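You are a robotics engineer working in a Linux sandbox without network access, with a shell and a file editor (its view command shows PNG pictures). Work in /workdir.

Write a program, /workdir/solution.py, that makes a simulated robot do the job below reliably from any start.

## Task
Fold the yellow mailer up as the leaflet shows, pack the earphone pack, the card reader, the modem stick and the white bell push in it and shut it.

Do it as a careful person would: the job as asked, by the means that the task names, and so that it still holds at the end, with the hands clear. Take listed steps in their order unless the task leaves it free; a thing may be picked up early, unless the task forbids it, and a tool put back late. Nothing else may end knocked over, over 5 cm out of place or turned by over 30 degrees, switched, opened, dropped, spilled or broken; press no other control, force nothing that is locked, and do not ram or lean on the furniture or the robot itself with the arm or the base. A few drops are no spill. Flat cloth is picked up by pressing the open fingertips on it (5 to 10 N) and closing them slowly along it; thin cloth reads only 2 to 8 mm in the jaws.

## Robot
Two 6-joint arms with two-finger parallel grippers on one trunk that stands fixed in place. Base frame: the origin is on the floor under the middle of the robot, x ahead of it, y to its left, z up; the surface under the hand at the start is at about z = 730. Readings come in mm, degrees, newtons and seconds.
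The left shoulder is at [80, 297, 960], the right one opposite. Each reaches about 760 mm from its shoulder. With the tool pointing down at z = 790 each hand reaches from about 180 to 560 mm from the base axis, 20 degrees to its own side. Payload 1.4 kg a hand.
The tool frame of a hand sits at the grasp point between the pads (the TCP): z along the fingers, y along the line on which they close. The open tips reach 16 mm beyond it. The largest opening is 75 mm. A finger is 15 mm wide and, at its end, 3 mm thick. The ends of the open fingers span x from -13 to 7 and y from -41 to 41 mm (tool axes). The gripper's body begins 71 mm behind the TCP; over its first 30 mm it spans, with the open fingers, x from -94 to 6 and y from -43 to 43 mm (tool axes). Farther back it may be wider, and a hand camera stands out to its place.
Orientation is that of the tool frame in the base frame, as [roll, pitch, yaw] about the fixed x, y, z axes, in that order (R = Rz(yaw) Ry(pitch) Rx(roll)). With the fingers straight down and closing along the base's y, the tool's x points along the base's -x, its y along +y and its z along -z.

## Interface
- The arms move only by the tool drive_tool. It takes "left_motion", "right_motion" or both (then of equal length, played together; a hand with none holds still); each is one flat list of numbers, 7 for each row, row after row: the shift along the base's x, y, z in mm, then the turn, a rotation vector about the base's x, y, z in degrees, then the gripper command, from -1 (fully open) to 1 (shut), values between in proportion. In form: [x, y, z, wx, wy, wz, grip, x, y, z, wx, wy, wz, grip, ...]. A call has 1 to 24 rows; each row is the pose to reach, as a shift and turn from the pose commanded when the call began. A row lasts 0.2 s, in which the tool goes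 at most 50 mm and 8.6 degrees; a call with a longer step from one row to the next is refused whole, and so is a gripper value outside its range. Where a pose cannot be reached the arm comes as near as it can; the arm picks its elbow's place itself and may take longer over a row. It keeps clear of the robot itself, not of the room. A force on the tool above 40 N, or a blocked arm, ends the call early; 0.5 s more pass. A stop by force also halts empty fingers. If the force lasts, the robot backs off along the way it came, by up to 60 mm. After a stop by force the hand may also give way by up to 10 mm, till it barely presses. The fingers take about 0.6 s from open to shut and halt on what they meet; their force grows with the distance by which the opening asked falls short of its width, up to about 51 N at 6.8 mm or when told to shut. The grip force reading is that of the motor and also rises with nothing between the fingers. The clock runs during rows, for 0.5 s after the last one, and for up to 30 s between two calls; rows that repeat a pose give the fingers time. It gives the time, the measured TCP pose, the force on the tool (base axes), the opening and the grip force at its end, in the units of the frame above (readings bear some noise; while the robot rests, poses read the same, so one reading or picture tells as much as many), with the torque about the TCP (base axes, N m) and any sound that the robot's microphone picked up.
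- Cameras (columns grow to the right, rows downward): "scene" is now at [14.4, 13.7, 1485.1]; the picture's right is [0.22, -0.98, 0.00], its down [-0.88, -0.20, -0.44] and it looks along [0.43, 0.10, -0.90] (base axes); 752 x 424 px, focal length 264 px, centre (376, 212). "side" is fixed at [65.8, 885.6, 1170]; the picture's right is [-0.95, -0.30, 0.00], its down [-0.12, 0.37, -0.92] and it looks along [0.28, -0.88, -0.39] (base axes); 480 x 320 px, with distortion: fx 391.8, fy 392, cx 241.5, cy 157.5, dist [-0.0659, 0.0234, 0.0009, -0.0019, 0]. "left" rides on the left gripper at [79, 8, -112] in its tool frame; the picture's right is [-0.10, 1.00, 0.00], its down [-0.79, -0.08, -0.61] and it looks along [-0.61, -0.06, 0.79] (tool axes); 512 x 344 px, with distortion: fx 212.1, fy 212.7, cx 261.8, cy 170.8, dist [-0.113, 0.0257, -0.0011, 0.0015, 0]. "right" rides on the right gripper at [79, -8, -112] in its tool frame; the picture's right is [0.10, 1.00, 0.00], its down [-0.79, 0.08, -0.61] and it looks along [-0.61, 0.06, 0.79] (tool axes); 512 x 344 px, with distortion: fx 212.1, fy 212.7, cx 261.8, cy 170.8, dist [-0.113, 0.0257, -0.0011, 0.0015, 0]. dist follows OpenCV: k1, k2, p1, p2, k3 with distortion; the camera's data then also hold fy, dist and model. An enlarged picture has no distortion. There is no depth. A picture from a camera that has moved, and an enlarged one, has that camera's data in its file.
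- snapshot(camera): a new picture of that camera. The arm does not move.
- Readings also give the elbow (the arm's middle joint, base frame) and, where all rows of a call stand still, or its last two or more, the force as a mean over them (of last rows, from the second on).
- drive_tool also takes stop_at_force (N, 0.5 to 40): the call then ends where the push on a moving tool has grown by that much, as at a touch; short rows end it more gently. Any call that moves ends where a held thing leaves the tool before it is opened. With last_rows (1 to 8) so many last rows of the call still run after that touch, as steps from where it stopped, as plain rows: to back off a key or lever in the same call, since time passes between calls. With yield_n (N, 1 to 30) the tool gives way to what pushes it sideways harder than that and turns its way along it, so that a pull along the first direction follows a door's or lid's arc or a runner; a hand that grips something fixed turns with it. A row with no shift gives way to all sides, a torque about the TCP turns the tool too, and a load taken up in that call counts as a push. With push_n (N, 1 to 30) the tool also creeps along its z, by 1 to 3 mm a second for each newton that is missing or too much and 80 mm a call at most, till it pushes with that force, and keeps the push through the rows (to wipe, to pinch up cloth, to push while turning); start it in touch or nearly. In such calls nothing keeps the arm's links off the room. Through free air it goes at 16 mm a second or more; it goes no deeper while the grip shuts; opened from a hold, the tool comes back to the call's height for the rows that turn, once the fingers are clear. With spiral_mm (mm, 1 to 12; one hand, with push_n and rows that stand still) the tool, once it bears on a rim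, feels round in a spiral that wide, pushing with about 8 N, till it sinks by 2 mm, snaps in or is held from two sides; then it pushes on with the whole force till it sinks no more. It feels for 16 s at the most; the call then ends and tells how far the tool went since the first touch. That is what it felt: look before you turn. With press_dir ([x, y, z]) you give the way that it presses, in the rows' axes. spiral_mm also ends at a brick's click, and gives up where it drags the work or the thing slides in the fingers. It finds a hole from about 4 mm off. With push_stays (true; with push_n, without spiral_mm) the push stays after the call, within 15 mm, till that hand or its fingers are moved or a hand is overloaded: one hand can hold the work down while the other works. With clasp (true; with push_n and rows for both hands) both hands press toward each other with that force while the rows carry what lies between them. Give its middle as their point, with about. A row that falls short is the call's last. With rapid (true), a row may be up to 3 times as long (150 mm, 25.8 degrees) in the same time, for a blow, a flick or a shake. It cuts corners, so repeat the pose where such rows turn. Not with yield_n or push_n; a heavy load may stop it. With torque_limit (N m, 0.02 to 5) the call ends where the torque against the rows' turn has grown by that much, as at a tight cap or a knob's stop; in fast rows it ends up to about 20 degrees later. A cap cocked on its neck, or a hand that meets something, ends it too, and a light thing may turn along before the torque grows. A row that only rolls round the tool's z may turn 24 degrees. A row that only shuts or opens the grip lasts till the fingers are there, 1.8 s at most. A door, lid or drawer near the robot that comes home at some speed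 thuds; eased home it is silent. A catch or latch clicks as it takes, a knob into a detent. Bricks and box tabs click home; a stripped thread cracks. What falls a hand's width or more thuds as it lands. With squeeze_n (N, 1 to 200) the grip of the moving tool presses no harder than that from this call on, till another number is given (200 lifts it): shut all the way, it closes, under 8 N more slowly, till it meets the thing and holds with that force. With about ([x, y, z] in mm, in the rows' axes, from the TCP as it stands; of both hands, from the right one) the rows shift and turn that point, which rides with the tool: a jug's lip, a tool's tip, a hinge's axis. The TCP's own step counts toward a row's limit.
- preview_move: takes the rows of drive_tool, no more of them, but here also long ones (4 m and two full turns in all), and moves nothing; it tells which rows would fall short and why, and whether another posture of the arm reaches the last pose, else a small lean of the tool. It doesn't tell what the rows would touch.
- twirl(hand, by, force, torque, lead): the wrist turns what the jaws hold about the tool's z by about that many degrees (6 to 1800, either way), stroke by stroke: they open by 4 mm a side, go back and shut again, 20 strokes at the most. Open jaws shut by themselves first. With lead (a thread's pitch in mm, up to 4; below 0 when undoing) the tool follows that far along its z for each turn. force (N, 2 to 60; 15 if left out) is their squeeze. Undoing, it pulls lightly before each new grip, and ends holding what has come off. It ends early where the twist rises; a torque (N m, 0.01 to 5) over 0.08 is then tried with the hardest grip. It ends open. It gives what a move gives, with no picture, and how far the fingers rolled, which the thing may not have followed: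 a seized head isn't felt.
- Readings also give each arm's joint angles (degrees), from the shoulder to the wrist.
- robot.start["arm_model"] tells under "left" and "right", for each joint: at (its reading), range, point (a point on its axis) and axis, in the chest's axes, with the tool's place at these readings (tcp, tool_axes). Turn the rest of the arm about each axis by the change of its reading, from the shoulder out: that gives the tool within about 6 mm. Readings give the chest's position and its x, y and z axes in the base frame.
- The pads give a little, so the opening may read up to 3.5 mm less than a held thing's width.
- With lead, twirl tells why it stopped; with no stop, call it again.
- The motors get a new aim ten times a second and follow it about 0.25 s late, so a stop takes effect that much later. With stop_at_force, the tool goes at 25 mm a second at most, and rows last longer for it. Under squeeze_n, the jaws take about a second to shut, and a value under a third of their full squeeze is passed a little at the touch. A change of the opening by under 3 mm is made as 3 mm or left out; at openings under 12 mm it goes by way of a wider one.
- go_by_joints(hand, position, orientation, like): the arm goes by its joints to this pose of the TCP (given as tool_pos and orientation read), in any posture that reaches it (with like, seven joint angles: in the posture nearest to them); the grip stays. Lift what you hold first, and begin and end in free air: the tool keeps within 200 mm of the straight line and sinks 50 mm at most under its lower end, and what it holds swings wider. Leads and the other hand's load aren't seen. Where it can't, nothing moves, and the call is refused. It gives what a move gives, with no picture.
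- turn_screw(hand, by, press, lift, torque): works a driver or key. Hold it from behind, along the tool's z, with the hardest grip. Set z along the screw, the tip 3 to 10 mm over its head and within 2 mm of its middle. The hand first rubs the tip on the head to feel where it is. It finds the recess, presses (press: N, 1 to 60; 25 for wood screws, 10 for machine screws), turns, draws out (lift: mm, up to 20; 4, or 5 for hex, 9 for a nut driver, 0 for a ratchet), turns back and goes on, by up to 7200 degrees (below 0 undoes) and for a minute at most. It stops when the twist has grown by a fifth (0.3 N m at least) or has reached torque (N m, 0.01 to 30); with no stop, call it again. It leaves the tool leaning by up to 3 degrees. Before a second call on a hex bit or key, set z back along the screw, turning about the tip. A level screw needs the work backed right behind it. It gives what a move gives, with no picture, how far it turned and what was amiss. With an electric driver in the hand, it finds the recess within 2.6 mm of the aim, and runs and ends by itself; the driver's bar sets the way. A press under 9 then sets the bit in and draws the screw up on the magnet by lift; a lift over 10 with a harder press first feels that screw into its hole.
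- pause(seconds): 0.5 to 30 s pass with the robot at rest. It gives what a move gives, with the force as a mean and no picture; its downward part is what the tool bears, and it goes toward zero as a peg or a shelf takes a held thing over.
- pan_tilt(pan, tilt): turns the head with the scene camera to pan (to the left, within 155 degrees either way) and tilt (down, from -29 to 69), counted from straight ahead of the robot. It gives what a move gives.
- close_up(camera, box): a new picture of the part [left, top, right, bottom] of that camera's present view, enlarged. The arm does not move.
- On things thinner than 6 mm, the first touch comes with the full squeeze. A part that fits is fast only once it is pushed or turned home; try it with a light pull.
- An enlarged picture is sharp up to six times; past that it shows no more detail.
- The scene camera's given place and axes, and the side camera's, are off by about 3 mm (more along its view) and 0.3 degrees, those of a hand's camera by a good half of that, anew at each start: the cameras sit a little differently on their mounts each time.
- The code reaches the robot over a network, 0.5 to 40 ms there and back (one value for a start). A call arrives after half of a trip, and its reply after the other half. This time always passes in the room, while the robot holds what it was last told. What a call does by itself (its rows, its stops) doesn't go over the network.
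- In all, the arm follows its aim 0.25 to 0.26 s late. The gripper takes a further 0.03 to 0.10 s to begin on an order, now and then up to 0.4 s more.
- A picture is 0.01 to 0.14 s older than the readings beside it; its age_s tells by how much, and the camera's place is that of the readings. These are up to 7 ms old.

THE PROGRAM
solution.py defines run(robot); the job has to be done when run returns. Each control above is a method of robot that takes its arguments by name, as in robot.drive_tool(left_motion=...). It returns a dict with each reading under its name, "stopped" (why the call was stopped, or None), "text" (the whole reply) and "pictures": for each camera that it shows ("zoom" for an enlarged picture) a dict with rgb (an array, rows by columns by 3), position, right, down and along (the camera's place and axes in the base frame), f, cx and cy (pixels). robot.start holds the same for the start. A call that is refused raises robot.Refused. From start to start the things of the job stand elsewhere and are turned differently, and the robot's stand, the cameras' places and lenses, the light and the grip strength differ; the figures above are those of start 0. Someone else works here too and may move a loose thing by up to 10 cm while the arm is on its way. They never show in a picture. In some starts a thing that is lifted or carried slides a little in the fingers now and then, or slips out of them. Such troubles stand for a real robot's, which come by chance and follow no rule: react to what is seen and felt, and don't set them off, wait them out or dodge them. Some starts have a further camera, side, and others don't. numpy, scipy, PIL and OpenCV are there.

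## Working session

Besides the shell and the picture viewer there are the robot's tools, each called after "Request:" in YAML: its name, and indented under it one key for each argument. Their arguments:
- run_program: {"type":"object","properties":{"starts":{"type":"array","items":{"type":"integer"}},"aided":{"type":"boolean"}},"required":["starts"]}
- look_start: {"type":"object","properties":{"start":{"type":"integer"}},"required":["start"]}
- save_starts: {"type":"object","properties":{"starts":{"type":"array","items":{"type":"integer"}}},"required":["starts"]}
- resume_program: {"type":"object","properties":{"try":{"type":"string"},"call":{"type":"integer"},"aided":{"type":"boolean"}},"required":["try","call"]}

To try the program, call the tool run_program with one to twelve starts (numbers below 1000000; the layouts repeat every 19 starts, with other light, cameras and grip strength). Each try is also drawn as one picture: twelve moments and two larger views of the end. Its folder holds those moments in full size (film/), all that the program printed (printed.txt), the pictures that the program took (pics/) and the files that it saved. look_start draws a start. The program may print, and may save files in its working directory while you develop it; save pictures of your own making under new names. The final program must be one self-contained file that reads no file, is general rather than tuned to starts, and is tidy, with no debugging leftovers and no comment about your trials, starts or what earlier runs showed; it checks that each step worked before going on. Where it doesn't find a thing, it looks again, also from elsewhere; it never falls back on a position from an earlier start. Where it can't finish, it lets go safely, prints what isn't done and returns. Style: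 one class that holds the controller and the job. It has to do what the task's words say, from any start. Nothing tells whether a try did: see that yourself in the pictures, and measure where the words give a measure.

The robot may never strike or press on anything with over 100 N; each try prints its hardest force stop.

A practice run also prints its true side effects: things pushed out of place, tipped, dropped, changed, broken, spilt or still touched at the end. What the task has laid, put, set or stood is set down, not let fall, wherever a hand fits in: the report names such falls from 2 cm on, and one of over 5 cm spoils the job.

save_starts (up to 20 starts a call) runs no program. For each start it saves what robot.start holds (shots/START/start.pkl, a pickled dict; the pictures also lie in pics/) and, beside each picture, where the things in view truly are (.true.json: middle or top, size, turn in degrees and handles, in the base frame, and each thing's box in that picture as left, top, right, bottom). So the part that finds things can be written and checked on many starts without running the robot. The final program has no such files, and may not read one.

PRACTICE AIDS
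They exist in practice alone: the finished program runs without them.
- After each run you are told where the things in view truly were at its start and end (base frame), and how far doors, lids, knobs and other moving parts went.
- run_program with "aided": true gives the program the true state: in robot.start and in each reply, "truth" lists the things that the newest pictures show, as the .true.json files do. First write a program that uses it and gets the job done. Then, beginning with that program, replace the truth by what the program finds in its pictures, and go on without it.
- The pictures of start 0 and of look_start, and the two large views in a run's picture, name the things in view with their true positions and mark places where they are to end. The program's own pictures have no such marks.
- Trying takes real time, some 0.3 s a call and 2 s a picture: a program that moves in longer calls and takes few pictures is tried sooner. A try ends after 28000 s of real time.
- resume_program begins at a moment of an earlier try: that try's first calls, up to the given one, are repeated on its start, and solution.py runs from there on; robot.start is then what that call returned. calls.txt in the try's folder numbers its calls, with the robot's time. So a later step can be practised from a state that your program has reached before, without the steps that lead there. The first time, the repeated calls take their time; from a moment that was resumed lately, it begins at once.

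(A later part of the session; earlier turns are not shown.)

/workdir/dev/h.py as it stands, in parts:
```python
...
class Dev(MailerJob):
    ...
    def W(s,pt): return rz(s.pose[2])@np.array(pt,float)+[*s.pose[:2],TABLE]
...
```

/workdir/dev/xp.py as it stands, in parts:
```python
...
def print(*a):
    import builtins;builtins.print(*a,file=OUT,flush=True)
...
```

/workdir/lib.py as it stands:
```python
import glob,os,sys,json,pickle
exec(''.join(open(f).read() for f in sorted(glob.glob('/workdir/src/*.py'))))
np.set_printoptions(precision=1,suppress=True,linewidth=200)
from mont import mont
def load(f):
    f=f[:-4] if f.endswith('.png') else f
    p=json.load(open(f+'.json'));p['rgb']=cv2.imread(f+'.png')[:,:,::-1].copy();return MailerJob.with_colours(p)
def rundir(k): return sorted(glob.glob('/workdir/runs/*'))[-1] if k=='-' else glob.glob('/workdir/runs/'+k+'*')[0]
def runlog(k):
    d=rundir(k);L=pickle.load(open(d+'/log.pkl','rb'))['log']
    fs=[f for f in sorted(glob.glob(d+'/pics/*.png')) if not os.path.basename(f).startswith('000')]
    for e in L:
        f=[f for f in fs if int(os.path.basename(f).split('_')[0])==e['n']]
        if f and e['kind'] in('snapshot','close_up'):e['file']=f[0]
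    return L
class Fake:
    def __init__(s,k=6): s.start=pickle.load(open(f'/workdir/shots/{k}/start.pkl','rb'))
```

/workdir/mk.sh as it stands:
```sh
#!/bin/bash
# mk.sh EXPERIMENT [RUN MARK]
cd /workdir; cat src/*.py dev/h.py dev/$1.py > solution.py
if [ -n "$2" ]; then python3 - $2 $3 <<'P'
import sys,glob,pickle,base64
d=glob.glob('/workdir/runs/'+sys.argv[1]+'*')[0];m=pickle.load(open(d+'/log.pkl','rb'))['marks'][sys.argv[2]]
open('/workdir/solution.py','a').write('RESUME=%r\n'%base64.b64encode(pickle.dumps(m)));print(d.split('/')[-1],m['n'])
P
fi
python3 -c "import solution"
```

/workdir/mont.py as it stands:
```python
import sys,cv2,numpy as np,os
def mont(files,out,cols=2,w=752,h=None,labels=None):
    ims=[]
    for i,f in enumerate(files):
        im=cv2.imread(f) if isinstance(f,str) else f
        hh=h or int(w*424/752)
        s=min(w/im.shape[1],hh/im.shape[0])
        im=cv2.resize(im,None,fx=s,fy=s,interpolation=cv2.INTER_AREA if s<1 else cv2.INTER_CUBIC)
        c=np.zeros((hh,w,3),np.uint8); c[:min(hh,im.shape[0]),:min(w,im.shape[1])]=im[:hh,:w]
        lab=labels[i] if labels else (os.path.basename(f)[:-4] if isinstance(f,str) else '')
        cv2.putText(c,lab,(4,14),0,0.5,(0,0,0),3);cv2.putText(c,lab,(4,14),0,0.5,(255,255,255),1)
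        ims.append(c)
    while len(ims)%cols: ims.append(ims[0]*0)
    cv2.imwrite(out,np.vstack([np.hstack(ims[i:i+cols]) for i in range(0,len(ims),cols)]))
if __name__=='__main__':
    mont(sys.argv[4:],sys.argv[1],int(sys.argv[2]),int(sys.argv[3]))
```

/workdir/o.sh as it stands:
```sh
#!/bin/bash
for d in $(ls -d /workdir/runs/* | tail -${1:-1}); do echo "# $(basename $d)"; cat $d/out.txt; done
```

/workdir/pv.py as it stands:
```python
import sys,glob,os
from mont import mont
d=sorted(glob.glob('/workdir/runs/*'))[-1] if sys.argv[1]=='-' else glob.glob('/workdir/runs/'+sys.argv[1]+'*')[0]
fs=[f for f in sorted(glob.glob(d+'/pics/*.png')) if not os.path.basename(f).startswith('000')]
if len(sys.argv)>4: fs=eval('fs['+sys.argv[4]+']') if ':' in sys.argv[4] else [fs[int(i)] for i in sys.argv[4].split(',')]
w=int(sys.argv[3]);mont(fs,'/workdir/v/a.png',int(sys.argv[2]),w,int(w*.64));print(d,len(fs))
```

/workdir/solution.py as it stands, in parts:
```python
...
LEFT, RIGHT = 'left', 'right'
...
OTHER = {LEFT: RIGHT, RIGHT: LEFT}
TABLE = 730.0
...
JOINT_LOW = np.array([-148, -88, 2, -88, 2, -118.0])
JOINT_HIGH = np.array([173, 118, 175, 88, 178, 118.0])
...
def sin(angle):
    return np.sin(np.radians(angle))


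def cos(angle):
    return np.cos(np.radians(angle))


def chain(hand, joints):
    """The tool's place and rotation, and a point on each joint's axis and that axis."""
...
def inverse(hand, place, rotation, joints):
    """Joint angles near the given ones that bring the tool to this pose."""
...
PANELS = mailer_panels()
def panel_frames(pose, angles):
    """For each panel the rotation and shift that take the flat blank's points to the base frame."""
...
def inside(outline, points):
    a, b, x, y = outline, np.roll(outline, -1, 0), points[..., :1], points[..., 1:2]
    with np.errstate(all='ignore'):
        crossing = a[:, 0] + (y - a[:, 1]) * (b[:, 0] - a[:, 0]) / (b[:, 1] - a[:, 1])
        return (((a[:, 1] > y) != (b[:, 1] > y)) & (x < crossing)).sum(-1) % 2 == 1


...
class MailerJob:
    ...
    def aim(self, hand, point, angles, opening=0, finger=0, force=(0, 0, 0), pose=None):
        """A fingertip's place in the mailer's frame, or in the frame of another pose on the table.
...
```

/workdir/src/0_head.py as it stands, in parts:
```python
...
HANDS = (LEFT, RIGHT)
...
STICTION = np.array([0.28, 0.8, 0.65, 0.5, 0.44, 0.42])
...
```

Request:
run_program:
  starts: [6,12,5,13]
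  aided: true

```text
start 6: the program ran to its end; ended at 40 s after 31 calls; force stops 0; side effects: none; picture: runs/011_start6/film.png
truly, at the start (base frame, mm): yellow mailer middle [389.0, -10.0, 731.0], turned -91.0 degrees; earphone pack middle [549.0, -370.0, 738.0], turned 3.0 degrees; yellow mailer inside top [393.0, -11.0, 733.0], turned -91.0 degrees; card reader middle [543.0, -234.0, 738.0], turned -74.0 degrees; modem stick middle [475.0, 277.0, 738.0], turned 90.0 degrees; white bell push middle [624.0, 239.0, 739.0], turned 139.0 degrees; yellow mailer right wall top middle [384.0, -175.0, 731.0], turned to 0.0 degrees (shut 90.0, open 0.0); yellow mailer right inner wall middle [384.0, -210.0, 731.0], turned to 0.0 degrees (shut 90.0, open 0.0); yellow mailer right outer wall middle [385.0, -140.0, 731.0], turned to 0.0 degrees (shut 90.0, open 0.0); yellow mailer right front ear middle [294.0, -130.0, 731.0], turned to -0.0 degrees (shut 90.0, open 0.0); yellow mailer right back ear middle [477.0, -135.0, 731.0], turned to 0.0 degrees (shut 90.0, open 0.0); yellow mailer front wall middle [296.0, -8.0, 731.0], turned to 0.0 degrees (shut 90.0, open 0.0); yellow mailer back wall middle [482.0, -13.0, 731.0], turned to -0.0 degrees (shut 90.0, open 0.0); yellow mailer right lid wing middle [571.0, -126.0, 731.0], turned to 0.0 degrees (shut 90.0, open 0.0); yellow mailer lid middle [573.0, -15.0, 731.0], turned to -0.0 degrees (shut 90.0, open 0.0); yellow mailer left front ear middle [300.0, 114.0, 731.0], turned to -0.0 degrees (shut 90.0, open 0.0)
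truly, at the end (base frame, mm): yellow mailer middle [389.0, -10.0, 731.0], turned -91.0 degrees; earphone pack middle [549.0, -370.0, 738.0], turned 3.0 degrees; yellow mailer inside top [393.0, -11.0, 733.0], turned -91.0 degrees; card reader middle [543.0, -234.0, 738.0], turned -74.0 degrees; modem stick middle [475.0, 277.0, 738.0], turned 90.0 degrees; white bell push middle [624.0, 239.0, 739.0], turned 139.0 degrees; yellow mailer right inner wall middle [384.0, -210.0, 731.0], turned to 0.0 degrees (shut 90.0, open 0.0); yellow mailer left inner wall middle [394.0, 189.0, 731.0], turned to 0.0 degrees (shut 90.0, open 0.0); yellow mailer right wall top middle [384.0, -175.0, 731.0], turned to 0.0 degrees (shut 90.0, open 0.0); yellow mailer left wall top middle [393.0, 154.0, 731.0], turned to 0.0 degrees (shut 90.0, open 0.0); yellow mailer right front ear middle [294.0, -130.0, 731.0], turned to -0.0 degrees (shut 90.0, open 0.0); yellow mailer right outer wall middle [385.0, -140.0, 731.0], turned to 0.0 degrees (shut 90.0, open 0.0); yellow mailer left front ear middle [300.0, 114.0, 731.0], turned to -0.0 degrees (shut 90.0, open 0.0); yellow mailer left outer wall middle [392.0, 120.0, 731.0], turned to 0.0 degrees (shut 90.0, open 0.0); yellow mailer right back ear middle [477.0, -135.0, 731.0], turned to 0.0 degrees (shut 90.0, open 0.0); yellow mailer left back ear middle [483.0, 110.0, 731.0], turned to 0.0 degrees (shut 90.0, open 0.0)
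truly, parts that move: yellow mailer right wall top turns from 90 (shut) to 0 (open) degrees: 0 at the start, 0 to 0 on the way, 0 at the end; yellow mailer right inner wall turns from 90 (shut) to 0 (open) degrees: 0 at the start, 0 to 0 on the way, 0 at the end; yellow mailer right outer wall turns from 90 (shut) to 0 (open) degrees: 0 at the start, 0 to 0 on the way, 0 at the end; yellow mailer right front ear turns from 90 (shut) to 0 (open) degrees: -0 at the start, -0 to -0 on the way, -0 at the end; yellow mailer right back ear turns from 90 (shut) to 0 (open) degrees: 0 at the start, 0 to 0 on the way, 0 at the end; yellow mailer front wall turns from 90 (shut) to 0 (open) degrees: 0 at the start, 0 to 0 on the way, 0 at the end; yellow mailer back wall turns from 90 (shut) to 0 (open) degrees: -0 at the start, -0 to -0 on the way, -0 at the end; yellow mailer right lid wing turns from 90 (shut) to 0 (open) degrees: 0 at the start, 0 to 0 on the way, 0 at the end

start 12: the program ran to its end; ended at 41 s after 31 calls; force stops 0; side effects: none; picture: runs/011_start12/film.png
truly, at the start (base frame, mm): yellow mailer middle [413.0, 63.0, 731.0], turned -72.0 degrees; earphone pack middle [655.0, -254.0, 738.0], turned -98.0 degrees; yellow mailer inside top [416.0, 64.0, 733.0], turned -72.0 degrees; card reader middle [517.0, -279.0, 738.0], turned -123.0 degrees; modem stick middle [415.0, 426.0, 738.0], turned -120.0 degrees; white bell push middle [542.0, 350.0, 739.0], turned 95.0 degrees; yellow mailer right front ear middle [364.0, -82.0, 731.0], turned to -0.0 degrees (shut 90.0, open 0.0); yellow mailer front wall middle [324.0, 34.0, 731.0], turned to 0.0 degrees (shut 90.0, open 0.0); yellow mailer right outer wall middle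 [453.0, -61.0, 731.0], turned to 0.0 degrees (shut 90.0, open 0.0); yellow mailer right wall top middle [464.0, -94.0, 731.0], turned to 0.0 degrees (shut 90.0, open 0.0); yellow mailer right inner wall middle [475.0, -127.0, 731.0], turned to 0.0 degrees (shut 90.0, open 0.0); yellow mailer right back ear middle [538.0, -25.0, 731.0], turned to 0.0 degrees (shut 90.0, open 0.0); yellow mailer left front ear middle [287.0, 150.0, 731.0], turned to -0.0 degrees (shut 90.0, open 0.0); yellow mailer back wall middle [501.0, 92.0, 731.0], turned to -0.0 degrees (shut 90.0, open 0.0); yellow mailer left outer wall middle [372.0, 186.0, 731.0], turned to 0.0 degrees (shut 90.0, open 0.0); yellow mailer left inner wall middle [351.0, 252.0, 731.0], turned to 0.0 degrees (shut 90.0, open 0.0)
truly, at the end (base frame, mm): yellow mailer middle [413.0, 63.0, 731.0], turned -72.0 degrees; earphone pack middle [655.0, -254.0, 738.0], turned -98.0 degrees; yellow mailer inside top [416.0, 64.0, 733.0], turned -72.0 degrees; card reader middle [517.0, -279.0, 738.0], turned -123.0 degrees; modem stick middle [415.0, 426.0, 738.0], turned -120.0 degrees; white bell push middle [542.0, 350.0, 739.0], turned 95.0 degrees; yellow mailer left inner wall middle [351.0, 252.0, 731.0], turned to 0.0 degrees (shut 90.0, open 0.0); yellow mailer left wall top middle [361.0, 219.0, 731.0], turned to 0.0 degrees (shut 90.0, open 0.0); yellow mailer left outer wall middle [372.0, 186.0, 731.0], turned to 0.0 degrees (shut 90.0, open 0.0); yellow mailer left front ear middle [287.0, 150.0, 731.0], turned to -0.0 degrees (shut 90.0, open 0.0); yellow mailer left back ear middle [462.0, 207.0, 731.0], turned to 0.0 degrees (shut 90.0, open 0.0); yellow mailer left lid wing middle [555.0, 225.0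, 731.0], turned to 0.0 degrees (shut 90.0, open 0.0); yellow mailer right inner wall middle [475.0, -127.0, 731.0], turned to 0.0 degrees (shut 90.0, open 0.0); yellow mailer right front ear middle [364.0, -82.0, 731.0], turned to -0.0 degrees (shut 90.0, open 0.0); yellow mailer right wall top middle [464.0, -94.0, 731.0], turned to 0.0 degrees (shut 90.0, open 0.0); yellow mailer front wall middle [324.0, 34.0, 731.0], turned to 0.0 degrees (shut 90.0, open 0.0)
truly, parts that move: yellow mailer right front ear turns from 90 (shut) to 0 (open) degrees: -0 at the start, -0 to -0 on the way, -0 at the end; yellow mailer front wall turns from 90 (shut) to 0 (open) degrees: 0 at the start, 0 to 0 on the way, 0 at the end; yellow mailer right outer wall turns from 90 (shut) to 0 (open) degrees: 0 at the start, 0 to 0 on the way, 0 at the end; yellow mailer right wall top turns from 90 (shut) to 0 (open) degrees: 0 at the start, 0 to 0 on the way, 0 at the end; yellow mailer right inner wall turns from 90 (shut) to 0 (open) degrees: 0 at the start, 0 to 0 on the way, 0 at the end; yellow mailer right back ear turns from 90 (shut) to 0 (open) degrees: 0 at the start, 0 to 0 on the way, 0 at the end; yellow mailer left front ear turns from 90 (shut) to 0 (open) degrees: -0 at the start, -0 to -0 on the way, -0 at the end; yellow mailer back wall turns from 90 (shut) to 0 (open) degrees: -0 at the start, -0 to -0 on the way, -0 at the end

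start 5: the program ran to its end; ended at 40 s after 31 calls; force stops 0; side effects: none; picture: runs/011_start5/film.png
truly, at the start (base frame, mm): yellow mailer middle [239.0, -113.0, 731.0], turned -128.0 degrees; earphone pack middle [518.0, -387.0, 738.0], turned 145.0 degrees; yellow mailer inside top [242.0, -115.0, 733.0], turned -128.0 degrees; card reader middle [185.0, -451.0, 738.0], turned 27.0 degrees; modem stick middle [391.0, 305.0, 738.0], turned -120.0 degrees; white bell push middle [287.0, 239.0, 739.0], turned -66.0 degrees; yellow mailer left front ear middle [243.0, 40.0, 731.0], turned to -0.0 degrees (shut 90.0, open 0.0); yellow mailer left outer wall middle [320.0, -11.0, 731.0], turned to 0.0 degrees (shut 90.0, open 0.0); yellow mailer left wall top middle [341.0, 17.0, 731.0], turned to 0.0 degrees (shut 90.0, open 0.0); yellow mailer left inner wall middle [362.0, 43.0, 731.0], turned to 0.0 degrees (shut 90.0, open 0.0); yellow mailer front wall middle [166.0, -56.0, 731.0], turned to 0.0 degrees (shut 90.0, open 0.0); yellow mailer left back ear middle [387.0, -74.0, 731.0], turned to 0.0 degrees (shut 90.0, open 0.0); yellow mailer right back ear middle [236.0, -266.0, 731.0], turned to 0.0 degrees (shut 90.0, open 0.0); yellow mailer right lid wing middle [317.0, -314.0, 731.0], turned to 0.0 degrees (shut 90.0, open 0.0); yellow mailer back wall middle [312.0, -171.0, 731.0], turned to -0.0 degrees (shut 90.0, open 0.0); yellow mailer lid middle [384.0, -227.0, 731.0], turned to -0.0 degrees (shut 90.0, open 0.0)
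truly, at the end (base frame, mm): yellow mailer middle [239.0, -113.0, 731.0], turned -128.0 degrees; earphone pack middle [518.0, -387.0, 738.0], turned 145.0 degrees; yellow mailer inside top [242.0, -115.0, 733.0], turned -128.0 degrees; card reader middle [185.0, -451.0, 738.0], turned 27.0 degrees; modem stick middle [391.0, 305.0, 738.0], turned -120.0 degrees; white bell push middle [287.0, 239.0, 739.0], turned -66.0 degrees; yellow mailer right lid wing middle [317.0, -314.0, 731.0], turned to 0.0 degrees (shut 90.0, open 0.0); yellow mailer right back ear middle [236.0, -266.0, 731.0], turned to 0.0 degrees (shut 90.0, open 0.0); yellow mailer lid middle [384.0, -227.0, 731.0], turned to -0.0 degrees (shut 90.0, open 0.0); yellow mailer tuck flap middle [453.0, -281.0, 731.0], turned to -0.0 degrees (shut 90.0, open 0.0); yellow mailer back wall middle [312.0, -171.0, 731.0], turned to -0.0 degrees (shut 90.0, open 0.0); yellow mailer right outer wall middle [159.0, -215.0, 731.0], turned to 0.0 degrees (shut 90.0, open 0.0); yellow mailer left lid wing middle [453.0, -141.0, 731.0], turned to 0.0 degrees (shut 90.0, open 0.0); yellow mailer left back ear middle [387.0, -74.0, 731.0], turned to 0.0 degrees (shut 90.0, open 0.0); yellow mailer front wall middle [166.0, -56.0, 731.0], turned to 0.0 degrees (shut 90.0, open 0.0); yellow mailer left inner wall middle [362.0, 43.0, 731.0], turned to 0.0 degrees (shut 90.0, open 0.0)
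truly, parts that move: yellow mailer left front ear turns from 90 (shut) to 0 (open) degrees: -0 at the start, -0 to -0 on the way, -0 at the end; yellow mailer left outer wall turns from 90 (shut) to 0 (open) degrees: 0 at the start, 0 to 0 on the way, 0 at the end; yellow mailer left wall top turns from 90 (shut) to 0 (open) degrees: 0 at the start, 0 to 0 on the way, 0 at the end; yellow mailer left inner wall turns from 90 (shut) to 0 (open) degrees: 0 at the start, 0 to 0 on the way, 0 at the end; yellow mailer front wall turns from 90 (shut) to 0 (open) degrees: 0 at the start, 0 to 0 on the way, 0 at the end; yellow mailer left back ear turns from 90 (shut) to 0 (open) degrees: 0 at the start, 0 to 0 on the way, 0 at the end; yellow mailer right back ear turns from 90 (shut) to 0 (open) degrees: 0 at the start, 0 to 0 on the way, 0 at the end; yellow mailer right lid wing turns from 90 (shut) to 0 (open) degrees: 0 at the start, 0 to 0 on the way, 0 at the end

start 13: the program ran to its end; ended at 41 s after 31 calls; force stops 0; side effects: none; picture: runs/011_start13/film.png
truly, at the start (base frame, mm): yellow mailer middle [453.0, -25.0, 731.0], turned -63.0 degrees; earphone pack middle [639.0, -379.0, 738.0], turned -67.0 degrees; yellow mailer inside top [457.0, -23.0, 733.0], turned -63.0 degrees; card reader middle [541.0, -305.0, 738.0], turned 97.0 degrees; modem stick middle [498.0, 336.0, 738.0], turned 15.0 degrees; white bell push middle [698.0, 233.0, 739.0], turned 11.0 degrees; yellow mailer left inner wall middle [364.0, 153.0, 731.0], turned to 0.0 degrees (shut 90.0, open 0.0); yellow mailer left wall top middle [379.0, 123.0, 731.0], turned to 0.0 degrees (shut 90.0, open 0.0); yellow mailer left outer wall middle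 [395.0, 92.0, 731.0], turned to 0.0 degrees (shut 90.0, open 0.0); yellow mailer left back ear middle [480.0, 126.0, 731.0], turned to 0.0 degrees (shut 90.0, open 0.0); yellow mailer left front ear middle [316.0, 44.0, 731.0], turned to -0.0 degrees (shut 90.0, open 0.0); yellow mailer left lid wing middle [570.0, 157.0, 731.0], turned to 0.0 degrees (shut 90.0, open 0.0); yellow mailer back wall middle [537.0, 17.0, 731.0], turned to -0.0 degrees (shut 90.0, open 0.0); yellow mailer front wall middle [370.0, -66.0, 731.0], turned to 0.0 degrees (shut 90.0, open 0.0); yellow mailer lid middle [618.0, 58.0, 731.0], turned to -0.0 degrees (shut 90.0, open 0.0); yellow mailer right front ear middle [426.0, -175.0, 731.0], turned to -0.0 degrees (shut 90.0, open 0.0)
truly, at the end (base frame, mm): yellow mailer middle [453.0, -25.0, 731.0], turned -63.0 degrees; earphone pack middle [639.0, -379.0, 738.0], turned -67.0 degrees; yellow mailer inside top [457.0, -23.0, 733.0], turned -63.0 degrees; card reader middle [541.0, -305.0, 738.0], turned 97.0 degrees; modem stick middle [498.0, 336.0, 738.0], turned 15.0 degrees; white bell push middle [698.0, 233.0, 739.0], turned 11.0 degrees; yellow mailer right front ear middle [426.0, -175.0, 731.0], turned to -0.0 degrees (shut 90.0, open 0.0); yellow mailer left inner wall middle [364.0, 153.0, 731.0], turned to 0.0 degrees (shut 90.0, open 0.0); yellow mailer left wall top middle [379.0, 123.0, 731.0], turned to 0.0 degrees (shut 90.0, open 0.0); yellow mailer right inner wall middle [542.0, -203.0, 731.0], turned to 0.0 degrees (shut 90.0, open 0.0); yellow mailer right wall top middle [527.0, -172.0, 731.0], turned to 0.0 degrees (shut 90.0, open 0.0); yellow mailer left outer wall middle [395.0, 92.0, 731.0], turned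 to 0.0 degrees (shut 90.0, open 0.0); yellow mailer right outer wall middle [511.0, -141.0, 731.0], turned to 0.0 degrees (shut 90.0, open 0.0); yellow mailer left back ear middle [480.0, 126.0, 731.0], turned to 0.0 degrees (shut 90.0, open 0.0); yellow mailer front wall middle [370.0, -66.0, 731.0], turned to 0.0 degrees (shut 90.0, open 0.0); yellow mailer left front ear middle [316.0, 44.0, 731.0], turned to -0.0 degrees (shut 90.0, open 0.0)
truly, parts that move: yellow mailer left inner wall turns from 90 (shut) to 0 (open) degrees: 0 at the start, 0 to 0 on the way, 0 at the end; yellow mailer left wall top turns from 90 (shut) to 0 (open) degrees: 0 at the start, 0 to 0 on the way, 0 at the end; yellow mailer left outer wall turns from 90 (shut) to 0 (open) degrees: 0 at the start, 0 to 0 on the way, 0 at the end; yellow mailer left back ear turns from 90 (shut) to 0 (open) degrees: 0 at the start, 0 to 0 on the way, 0 at the end; yellow mailer left front ear turns from 90 (shut) to 0 (open) degrees: -0 at the start, -0 to -0 on the way, -0 at the end; yellow mailer left lid wing turns from 90 (shut) to 0 (open) degrees: 0 at the start, 0 to 0 on the way, 0 at the end; yellow mailer back wall turns from 90 (shut) to 0 (open) degrees: -0 at the start, -0 to -0 on the way, -0 at the end; yellow mailer front wall turns from 90 (shut) to 0 (open) degrees: 0 at the start, 0 to 0 on the way, 0 at the end
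```

```bash
cd /workdir; ./o.sh 4
```

```text
# 011_start12
5 [406.4  63.5  18.3] [-0.   0.  -5.2 -0.   0.1  0. ] M[413, 63, 731],18,t0 
5 == survey t=4 M[413, 63, 731],18,t0 
30 == cal t=41 M[413, 63, 731],18,t0 
31 end t=41 real=44
# 011_start13
5 [449.5 -25.3  26.5] [ 0.1  0.  -7.1 -0.1  0.1  0. ] M[453, -25, 731],27,t0 
5 == survey t=3 M[453, -25, 731],27,t0 
30 == cal t=41 M[453, -25, 731],27,t0 
31 end t=41 real=45
# 011_start5
5 [ 236.9 -112.8  -38.2] [ 0.   0.  -4.5 -0.1 -0.1  0. ] M[239, -113, 731],-38,t0 
5 == survey t=4 M[239, -113, 731],-38,t0 
30 == cal t=40 M[239, -113, 731],-38,t0 
31 end t=40 real=46
# 011_start6
5 [390.9 -12.3  -1.7] [0.  0.  3.1 0.1 0.2 0. ] M[389, -10, 731],-1,t0 
5 == survey t=3 M[389, -10, 731],-1,t0 
30 == cal t=40 M[389, -10, 731],-1,t0 
31 end t=40 real=42
```

```bash
cd /workdir; cat > t2.py <<'E'
from lib import *
np.set_printoptions(precision=2)
for k in sys.argv[1:]:
    L=runlog(k);print(k)
    for e in L:
        if e['kind']=='note' and e['a'][0]=='lag':
            _,h,lag,slack,sag,st,arm,res=e['a']
            print(h[0],'met',[e['a'][5] for e in L if e['kind']=='note' and e['a'][0]=='view' and e['a'][1]==h],'res',res.std(0).round(1),'j',arm[:6].round(1))
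            print('   lag rms',np.sqrt((lag**2).mean(0)),'sag',sag,'st',st,'after',(lag-sag+slack*(st-STICTION)).std(0))
E
python3 t2.py 011_start6 011_start12 011_start5 011_start13
```

```text
011_start6
l met [164, 197, 228, 163, 90, 218, 263, 201] res [0.8 0.6 0.4 0.1 0.1 0.2] j [ 0.3  0.1  0.8 -2.8  0.  -1. ]
   lag rms [0.11 0.14 0.28 0.21 0.22 0.14] sag [-0.04  0.04  0.07  0.06  0.1  -0.08] st [0.24 0.74 0.53 0.5  0.47 0.44] after [0.1  0.11 0.24 0.2  0.19 0.1 ]
r met [70, 224, 263, 185, 161, 178, 214, 172] res [0.8 0.5 0.3 0.2 0.1 0.2] j [-0.5  0.4  0.7  1.2 -0.2 -0.7]
   lag rms [0.1  0.28 0.3  0.5  0.16 0.3 ] sag [-0.04  0.2  -0.04  0.11  0.01 -0.06] st [0.22 0.87 0.67 0.53 0.46 0.59] after [0.08 0.19 0.29 0.48 0.16 0.23]
011_start12
l met [118, 172, 132, 153, 75, 203, 237, 102] res [0.7 0.7 0.3 0.1 0.2 0.2] j [0.2 0.1 0.6 1.3 2.4 0.8]
   lag rms [0.14 0.3  0.22 0.36 0.12 0.3 ] sag [-0.05  0.1  -0.01  0.08  0.06 -0.04] st [0.22 0.73 0.64 0.47 0.38 0.55] after [0.12 0.25 0.22 0.34 0.08 0.25]
r met [98, 214, 197, 160, 134, 193, 178, 109] res [1.5 0.8 0.6 0.2 0.2 0.2] j [ 0.2  0.   0.8 -3.2 -1.2  1.6]
   lag rms [0.14 0.19 0.22 0.29 0.28 0.14] sag [ 0.01  0.09 -0.    0.21  0.01 -0.04] st [0.21 0.74 0.55 0.5  0.36 0.45] after [0.12 0.12 0.18 0.16 0.27 0.13]
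011_start5
l met [185, 119, 178, 150, 159, 127, 213, 172] res [1.  1.1 0.7 0.1 0.1 0.2] j [ 0.4 -0.1  0.2 -1.4  1.5  2.1]
   lag rms [0.08 0.23 0.26 0.22 0.23 0.1 ] sag [0.03 0.04 0.04 0.04 0.02 0.04] st [0.25 0.72 0.54 0.49 0.46 0.41] after [0.07 0.2  0.23 0.21 0.22 0.09]
r met [191, 129, 194, 184, 117, 123, 133, 131] res [0.7 0.7 0.6 0.1 0.1 0.2] j [ 0.3 -0.1  1.   2.2  0.9 -0.9]
   lag rms [0.11 0.25 0.22 0.27 0.1  0.13] sag [-0.02  0.01  0.13 -0.05  0.   -0.02] st [0.2  0.63 0.58 0.36 0.45 0.42] after [0.08 0.16 0.16 0.21 0.1  0.13]
011_start13
l met [131, 199, 164, 158, 44, 262, 255, 135] res [0.9 0.4 0.4 0.2 0.2 0.2] j [ 0.3 -0.1  1.   0.6  0.5 -2.5]
   lag rms [0.19 0.26 0.25 0.32 0.11 0.32] sag [0.02 0.07 0.   0.18 0.06 0.09] st [0.29 0.79 0.49 0.37 0.47 0.59] after [0.19 0.24 0.18 0.19 0.08 0.24]
r met [50, 240, 225, 167, 160, 221, 222, 153] res [1.  0.6 0.3 0.1 0.1 0.2] j [-0.6  0.2  1.1  3.  -1.4  0.5]
   lag rms [0.17 0.2  0.18 0.48 0.15 0.29] sag [-0.05  0.07 -0.01  0.15  0.01 -0.06] st [0.29 0.74 0.61 0.58 0.42 0.57] after [0.16 0.15 0.18 0.44 0.15 0.23]
```

```bash
cd /workdir; python3 pv.py 003 2 600 -4:
```

```text
/workdir/runs/003_start6 4
```

View /workdir/v/a.png

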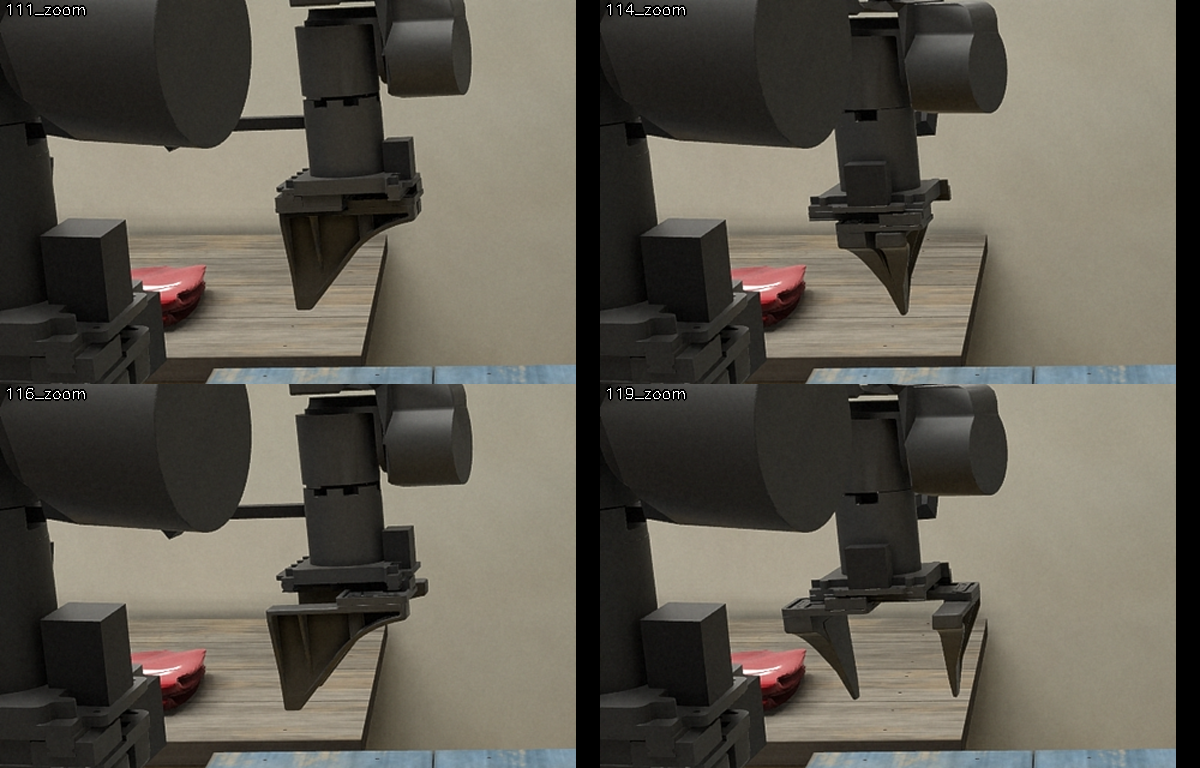

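```bash
cd /workdir
cat > clr.py <<'E'
from lib import *
from scipy.spatial import cKDTree
def grid(xs,ys,hs): return np.array([[x,y,16-h] for x in xs for y in ys for h in hs],float)
ls=np.linspace
def parts(o):
    tip=[];root=[]
    for s in(1,-1):
        for h in range(0,63,6):
            (tip if h<=42 else root).append(grid(ls(-7-.75*h,5,2+h//12),[s*o/2,s*(o/2+3+.37*h)],[h]))
        root.append(grid(ls(-90,6,9),s*ls(o/2,o/2+28,3),[68,84]));root.append(grid([-70],s*ls(o/2,o/2+28,3),[62]));root.append(grid(ls(-90,6,9),s*ls(o/2-40,o/2,3),[76]))
    body=[grid(ls(-94,6,9),ls(-43,43,8),[87,102])]+[np.array([[-44+29*cos(a),29*sin(a),16-h] for a in range(0,360,40)]) for h in range(110,220,15)]
    return dict(tip=np.vstack(tip),root=np.vstack(root),body=np.vstack(body),cam=np.vstack([grid([64,94],[-22,0,22],[113,143]),grid(ls(-10,60,6),[0],[135])]))
SPH=np.array([[cos(a)*cos(b),sin(a)*cos(b),sin(b)] for a in range(0,360,45) for b in(-60,-20,20,60)])
J=MailerJob(Fake())
def cloud(h,a):
    p=a.point-a.rotation@[-1,a.shift,16];q=inverse(h,p,a.rotation,np.array([30,30,70,60,90,0.]));at,R,pts,ax=chain(h,q)
    C={k:v@a.rotation.T+p for k,v in parts(a.opening).items()}
    C['arm']=np.vstack([pts[4]+42*SPH]+[pts[3]+t*(pts[2]-pts[3])+38*SPH for t in ls(0,1,7)])
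    return C,q,(np.minimum(q-JOINT_LOW,JOINT_HIGH-q).min() if np.linalg.norm(at-p)<1 else -99)
def dist(name,fr,P):
    R,t=fr[name];L=(P-t)@R;O=PANELS[name].outline;a=O;b=np.roll(O,-1,0);d=L[:,None,:2]-a
    u=np.clip((d*(b-a)).sum(2)/((b-a)**2).sum(1),0,1);e=np.linalg.norm(d-u[...,None]*(b-a),axis=2).min(1)*~inside(O,L[:,:2])
    return np.hypot(e,L[:,2]).min()-1.5
def check(h,a,ang,other=None,touch=(),low=True):
    C,q,m=cloud(h,a);fr=panel_frames(J.pose,ang);o={'jl':m}
    for k,P in C.items():
        for n in PANELS:
            if not(k=='tip' and any(t in n for t in touch)) and (k!='tip' or fr[n][0][2,2]<.999):o[k+'/'+n]=dist(n,fr,P)
        if k!='tip':o[k+'/table']=P[:,2].min()-TABLE
        o[k+'/slab']=np.hypot(np.maximum(P[:,0]-165,0),np.maximum(np.abs(P[:,2]-838)-38,0)).min()-15
    if other is not None:
        D=np.vstack(list(cloud(OTHER[h],other)[0].values()));o['hands']=cKDTree(D).query(np.vstack(list(C.values())))[0].min()-20
    return o
def worst(o,n=3): return ' '.join(f'{k}={v:.0f}' for k,v in sorted(o.items(),key=lambda x:x[1])[:n])
def path(h,items,other=None,touch=()):
    o={}
    for a,ang in items:
        for k,v in check(h,a,ang,other,touch).items():o[k]=min(o.get(k,999),v)
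    return o
def on(name,ang,xy,off=0):
    """point on a panel, in the mailer's frame; off>0 is beyond the outer face"""
    R,t=panel_frames([0,0,0],ang)[name];return R@[*xy,-1.5-off]+t-[0,0,TABLE]
def search(fun,opts,n=6):
    R=[(min(o.values()),x,worst(o)) for x in opts for o in [fun(x)]]
    for r in sorted(R,key=lambda r:-r[0])[:n]:print('  ',r[1],r[2])
import itertools
prod=itertools.product
E
cat > d1.py <<'E'
from clr import *
print('B');
for x0 in(285,345):
  J.pose=np.array([x0,0,0.])
  hold=J.aim(RIGHT,(-5,30,3),(-90,0,30),75);print(x0,worst(path(RIGHT,[(hold,{'back':a}) for a in(0,45,85)],touch=['base'])))
  search(lambda x:path(LEFT,[(J.aim(LEFT,on('left wing',{'back':a},(229-10*(a>0),112)),x[:3],x[3],1),{'back':a}) for a in(0,30,60,85)],hold,['wing']),prod([-70,-90],[12],[15,30],[30,50,75]),3)
print('F');J.pose=np.array([320,0,0.])
A=[{'back':a} for a in(40,65,90,115,140)]
search(lambda x:path(RIGHT,[(J.aim(RIGHT,(0,x[0],3),x[1:4],75),a) for a in A]),prod([170,190,210],[-90],[0],[20,35]),4)
hold=J.aim(RIGHT,(0,190,3),(-90,0,35),75)
search(lambda x:path(LEFT,[(J.aim(LEFT,on('lid',a,(x[0],x[1]),2),x[2:5],0),a) for a in A],hold,['wing','lid']),prod([170,200],[85,115],[-90,-45,0],[0,30,55,70],[0,30,45]),8)
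E
python3 d1.py
```

```text
B
285 root/back=4 root/lid=5 root/right wing=11
   (-70, 12, 30, 75) tip/lid=18 tip/flap=23 root/flap=24
   (-70, 12, 30, 50) tip/lid=18 tip/flap=23 root/flap=24
   (-70, 12, 30, 30) root/flap=17 tip/lid=18 tip/flap=19
345 root/back=4 root/lid=5 root/right wing=11
   (-70, 12, 30, 75) tip/lid=18 tip/flap=23 root/flap=24
   (-70, 12, 30, 50) tip/lid=18 tip/flap=23 root/flap=24
   (-70, 12, 30, 30) root/flap=17 tip/lid=18 tip/flap=19
F
   (210, -90, 0, 35) jl=34 root/right wing=35 root/right inner=38
   (190, -90, 0, 35) root/right wing=16 body/right wing=22 tip/right back ear=30
   (210, -90, 0, 20) root/right wing=7 body/right wing=10 tip/right back ear=37
   (170, -90, 0, 35) root/right wing=2 body/right wing=3 tip/right back ear=11
   (200, 115, 0, 30, 0) root/left wing=19 cam/slab=23 root/lid=33
   (200, 115, -90, 0, 45) root/left wing=15 root/flap=28 jl=29
   (200, 115, -45, 55, 30) root/left wing=15 jl=18 cam/slab=20
   (170, 115, -45, 70, 45) jl=12 root/left wing=14 cam/slab=19
   (170, 115, 0, 70, 0) root/left wing=11 jl=18 cam/slab=26
   (170, 115, -45, 55, 45) root/left wing=6 cam/slab=12 jl=23
   (200, 85, 0, 30, 0) tip/flap=5 root/left wing=6 root/flap=7
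   (200, 115, -90, 0, 30) root/flap=5 root/left wing=19 tip/flap=20
```

```bash
cd /workdir; cat > d1.py <<'E'
from clr import *
print('F');J.pose=np.array([320,0,0.])
A=[{'back':a} for a in(30,60,90,115,140)];hold=J.aim(RIGHT,(0,200,3),(-90,0,35),75)
search(lambda x:path(LEFT,[(J.aim(LEFT,on('lid',a,(x[0],x[1]),0),x[2:5],x[5],1),a) for a in A],hold,['wing']),prod([215],[112],[-70,-90],[12],[30,40],[40,75]),3)
print('D');J.pose=np.array([400,0,0.]);A=[{'back':84,'front':a} for a in(0,30,60)]
def D(x):
    hold=J.aim(RIGHT,(x[0],x[1],3),(-90,0,x[2]),45);o=path(RIGHT,[(hold,a) for a in A])
    o.update({'p'+k:v for k,v in path(LEFT,[(J.aim(LEFT,on('front',a,(-124,25))+[25*(a['front']<40),0,0],(-90,x[3],x[4]),x[5],-1),a) for a in A],hold,['front']).items()});return o
search(D,prod([0,8],[0,15],[30,40],[-12,-20],[30,40],[20]),4)
print('E');A=[{'back':84,'front':a} for a in(30,60,90,115,140)];hold=J.aim(RIGHT,(0,185,3),(-90,0,25),75)
search(lambda x:path(LEFT,[(J.aim(LEFT,on('front',a,(-112,x[0])),x[1:4],x[4],-1),a) for a in A],hold,['front']),prod([-30,30],[-90],[-12,-25],[15,30],[0,20]),4)
print('G hold');W={'back':84,'front':84}
search(lambda x:path(RIGHT,[(J.aim(RIGHT,(x[0],x[1],3),(-90,0,x[2]),x[3]),W)]),prod([0],[70,120,180],[25,40],[45,75]),12)
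hold=J.aim(RIGHT,(0,180,3),(-90,0,25),75)
for nm,x0 in(('left front ear',-100),('left back ear',100)):
  for e in(0,35,70,105,140):
    a={**W,nm:e};print(nm,e)
    search(lambda x:path(LEFT,[(J.aim(LEFT,on(nm,a,(x0,138),4),x,0),a)],hold,[nm]),prod([-90,-45,0,30],[-20,0,25,50],[0,20,40]),2)
E
python3 d1.py
```

```text
F
   (215, 112, -90, 12, 40, 40) tip/lid=18 jl=24 tip/flap=24
   (215, 112, -90, 12, 30, 40) root/flap=13 tip/lid=15 tip/flap=17
   (215, 112, -70, 12, 30, 40) tip/flap=7 root/flap=8 tip/lid=10
D
   (0, 15, 40, -20, 40, 20) arm/lid=7 phands=9 arm/right wing=10
   (0, 15, 40, -20, 30, 20) phands=5 arm/lid=7 arm/right wing=10
   (0, 0, 40, -20, 40, 20) phands=4 arm/lid=8 arm/flap=11
   (0, 15, 30, -20, 40, 20) phands=3 arm/lid=8 arm/flap=9
E
   (30, -90, -12, 15, 0) root/front=31 body/slab=46 jl=49
   (30, -90, -12, 15, 20) root/front=31 jl=51 body/slab=56
   (30, -90, -25, 15, 20) root/front=31 body/slab=32 jl=42
   (-30, -90, -12, 30, 0) root/front=27 cam/front=39 cam/left front ear=39
G hold
   (0, 180, 40, 45) root/right wing=26 cam/table=28 root/right inner=33
   (0, 180, 25, 45) root/right wing=20 tip/right front ear=28 tip/right back ear=28
   (0, 120, 40, 45) root/right front ear=18 root/right back ear=18 root/right wing=19
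   (0, 120, 25, 45) arm/right wing=18 root/right wing=18 root/right back ear=18
   (0, 180, 40, 75) root/right wing=16 tip/right front ear=27 tip/right back ear=27
   (0, 70, 40, 45) arm/right wing=9 root/right front ear=15 root/right back ear=15
   (0, 70, 25, 45) arm/lid=6 arm/right wing=7 arm/flap=9
   (0, 180, 25, 75) root/right wing=5 tip/right front ear=17 tip/right back ear=17
   (0, 120, 40, 75) root/right wing=4 root/right front ear=4 root/right back ear=4
   (0, 120, 25, 75) root/right wing=3 root/lid=4 root/right back ear=5
   (0, 70, 25, 75) root/right back ear=1 root/right front ear=1 root/right wing=2
   (0, 70, 40, 75) root/right front ear=-0 root/right back ear=-0 root/right wing=2
left front ear 0
   (-45, 25, 20) root/left front ear=33 tip/front=34 body/left wing=45
   (0, 25, 0) root/left front ear=32 tip/front=38 root/front=51
left front ear 35
   (-45, 25, 40) jl=36 root/left front ear=39 tip/front=39
   (-90, 0, 40) tip/front=36 root/left front ear=36 jl=45
left front ear 70
   (0, 50, 20) jl=34 tip/front=35 root/left front ear=38
   (-90, 0, 40) tip/front=34 root/left front ear=39 root/front=48
left front ear 105
   (-90, 0, 40) tip/front=31 root/left front ear=32 root/front=37
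   (-90, 0, 20) root/left front ear=29 tip/front=31 arm/flap=35
left front ear 140
   (-90, 0, 0) tip/front=20 root/left front ear=28 root/front=29
   (-90, 0, 20) tip/front=19 root/left front ear=23 root/front=24
left back ear 0
   (0, 50, 20) root/left back ear=31 root/left wing=32 tip/left wing=33
   (30, 50, 0) root/left wing=30 root/left back ear=31 tip/left wing=31
left back ear 35
   (30, 50, 0) root/left back ear=31 tip/left wing=38 root/left wing=38
   (0, 50, 20) tip/left wing=31 root/left wing=31 root/left back ear=32
left back ear 70
   (-90, -20, 40) root/left wing=33 body/left wing=36 root/left back ear=38
   (-90, -20, 0) root/left back ear=32 root/lid=34 root/left wing=34
left back ear 105
   (-90, -20, 20) root/left back ear=35 root/left wing=35 body/left wing=37
   (-90, -20, 0) root/left back ear=33 tip/back=38 root/lid=39
left back ear 140
   (-90, -20, 0) tip/back=27 root/lid=28 tip/lid=30
   (-90, -20, 20) root/left wing=24 root/lid=26 body/left wing=26
```

```bash
cd /workdir; cat > d1.py <<'E'
from clr import *
J.pose=np.array([400,0,0.]);W={'back':84,'front':84};hold=J.aim(RIGHT,(0,195,3),(-90,0,35),75)
print(worst(path(RIGHT,[(hold,W)])))
ES=(0,35,70,105,140)
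def ear(nm,x0,x):
    return path(LEFT,[(J.aim(LEFT,on(nm,{**W,nm:e},(x0,138),4),np.array(x[0])+(np.array(x[1])-x[0])*e/140,0),{**W,nm:e}) for e in ES],None,[nm])
search(lambda x:ear('left front ear',-100,x),prod([(-90,0,35),(-45,25,20)],[(-90,0,15),(-90,0,35),(-45,10,10)]),3)
search(lambda x:ear('left back ear',100,x),prod([(0,50,20),(-30,40,40),(-60,10,55),(-90,-15,55)],[(-90,-20,10),(-90,-20,30),(-45,0,30),(0,20,30)]),4)
W.update({f'{h} {e} ear':88 for h in HANDS for e in('front','back')})
print('hold in');search(lambda x:path(RIGHT,[(J.aim(RIGHT,(x[0],x[1],3),(x[2],x[3],x[4]),x[5]),W)]),prod([0,8,16],[45],[0,-20],[0],[25,35],[30]),4)
hold=J.aim(RIGHT,(8,45,3),(0,0,30),30)
for b in(25,35):
  for X in(0,8):
    print(b,X)
    for be in(30,60,90,120,150,180):
        U=np.array([95-45*sin(be),66+45*cos(be)]);L=np.array([101.5,min(45,U[1])]);d=L-U;a=np.degrees(np.arctan2(-d[1],d[0]));o=np.hypot(*d)
        ang={**W,'left outer':90,'left top':min(be,90),'left inner':max(be-90,0)}
        print('  ',be,round(a),round(o),worst(check(LEFT,J.aim(LEFT,(X,*L),(0,a,b),o,1),ang,hold,['left outer','left top','left inner','ear'])))
E
python3 d1.py
```

```text
root/right wing=22 jl=35 root/right inner=36
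   ((-90, 0, 35), (-90, 0, 15)) tip/front=19 root/left front ear=25 root/front=26
   ((-90, 0, 35), (-90, 0, 35)) tip/front=17 root/front=19 root/left front ear=19
   ((-45, 25, 20), (-90, 0, 35)) tip/front=17 root/front=19 root/left front ear=19
   ((-90, -15, 55), (-90, -20, 10)) root/left wing=7 tip/left wing=17 body/left wing=19
   ((-90, -15, 55), (-90, -20, 30)) root/left wing=7 tip/left wing=17 body/left wing=19
   ((-60, 10, 55), (-90, -20, 10)) root/left wing=1 body/left wing=7 root/lid=11
   ((-60, 10, 55), (-90, -20, 30)) root/left wing=0 body/left wing=13 tip/left wing=17
hold in
   (8, 45, 0, 0, 25, 30) root/right front ear=7 root/lid=11 root/right wing=11
   (16, 45, 0, 0, 35, 30) root/right front ear=7 body/right front ear=9 root/right back ear=16
   (0, 45, 0, 0, 25, 30) root/right front ear=7 body/right front ear=16 root/right back ear=16
   (8, 45, 0, 0, 35, 30) root/right front ear=7 body/right front ear=9 tip/right front ear=17
25 0
   30 64 67 root/left wing=29 jl=34 root/left inner=37
   60 44 63 root/left wing=25 body/left wing=30 root/lid=31
   90 22 56 root/left wing=22 root/lid=24 root/left outer=25
   120 0 45 hands=-3 root/left top=18 root/left outer=18
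   150 0 29 hands=-6 root/left outer=3 root/left top=3
   180 0 6 root/left top=-0 root/left outer=2 root/left front ear=2
25 8
   30 64 67 root/left wing=22 jl=36 root/left inner=37
   60 44 63 root/left wing=17 body/left wing=23 root/lid=25
   90 22 56 root/left wing=14 root/lid=16 body/left wing=21
   120 0 45 hands=0 root/lid=15 root/left wing=15
   150 0 29 hands=1 root/left outer=3 root/left top=3
   180 0 6 root/left top=-0 root/left outer=2 root/left inner=2
35 0
   30 64 67 jl=16 root/left inner=32 root/left outer=34
   60 44 63 root/left top=27 root/left outer=27 jl=30
   90 22 56 root/left outer=20 root/left top=20 root/left front ear=23
   120 0 45 hands=-5 root/left top=13 root/left outer=13
   150 0 29 hands=1 root/left outer=2 root/left top=2
   180 0 6 root/left front ear=-0 root/left top=0 root/left outer=2
35 8
   30 64 67 jl=18 root/left inner=32 root/left outer=34
   60 44 63 root/left top=27 root/left outer=27 root/left front ear=30
   90 22 56 root/left outer=20 root/left top=20 root/left front ear=24
   120 0 45 hands=-2 root/left top=13 root/left outer=13
   150 0 29 hands=-1 root/left outer=2 root/left top=2
   180 0 6 root/left front ear=0 root/left top=0 root/left outer=2
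```

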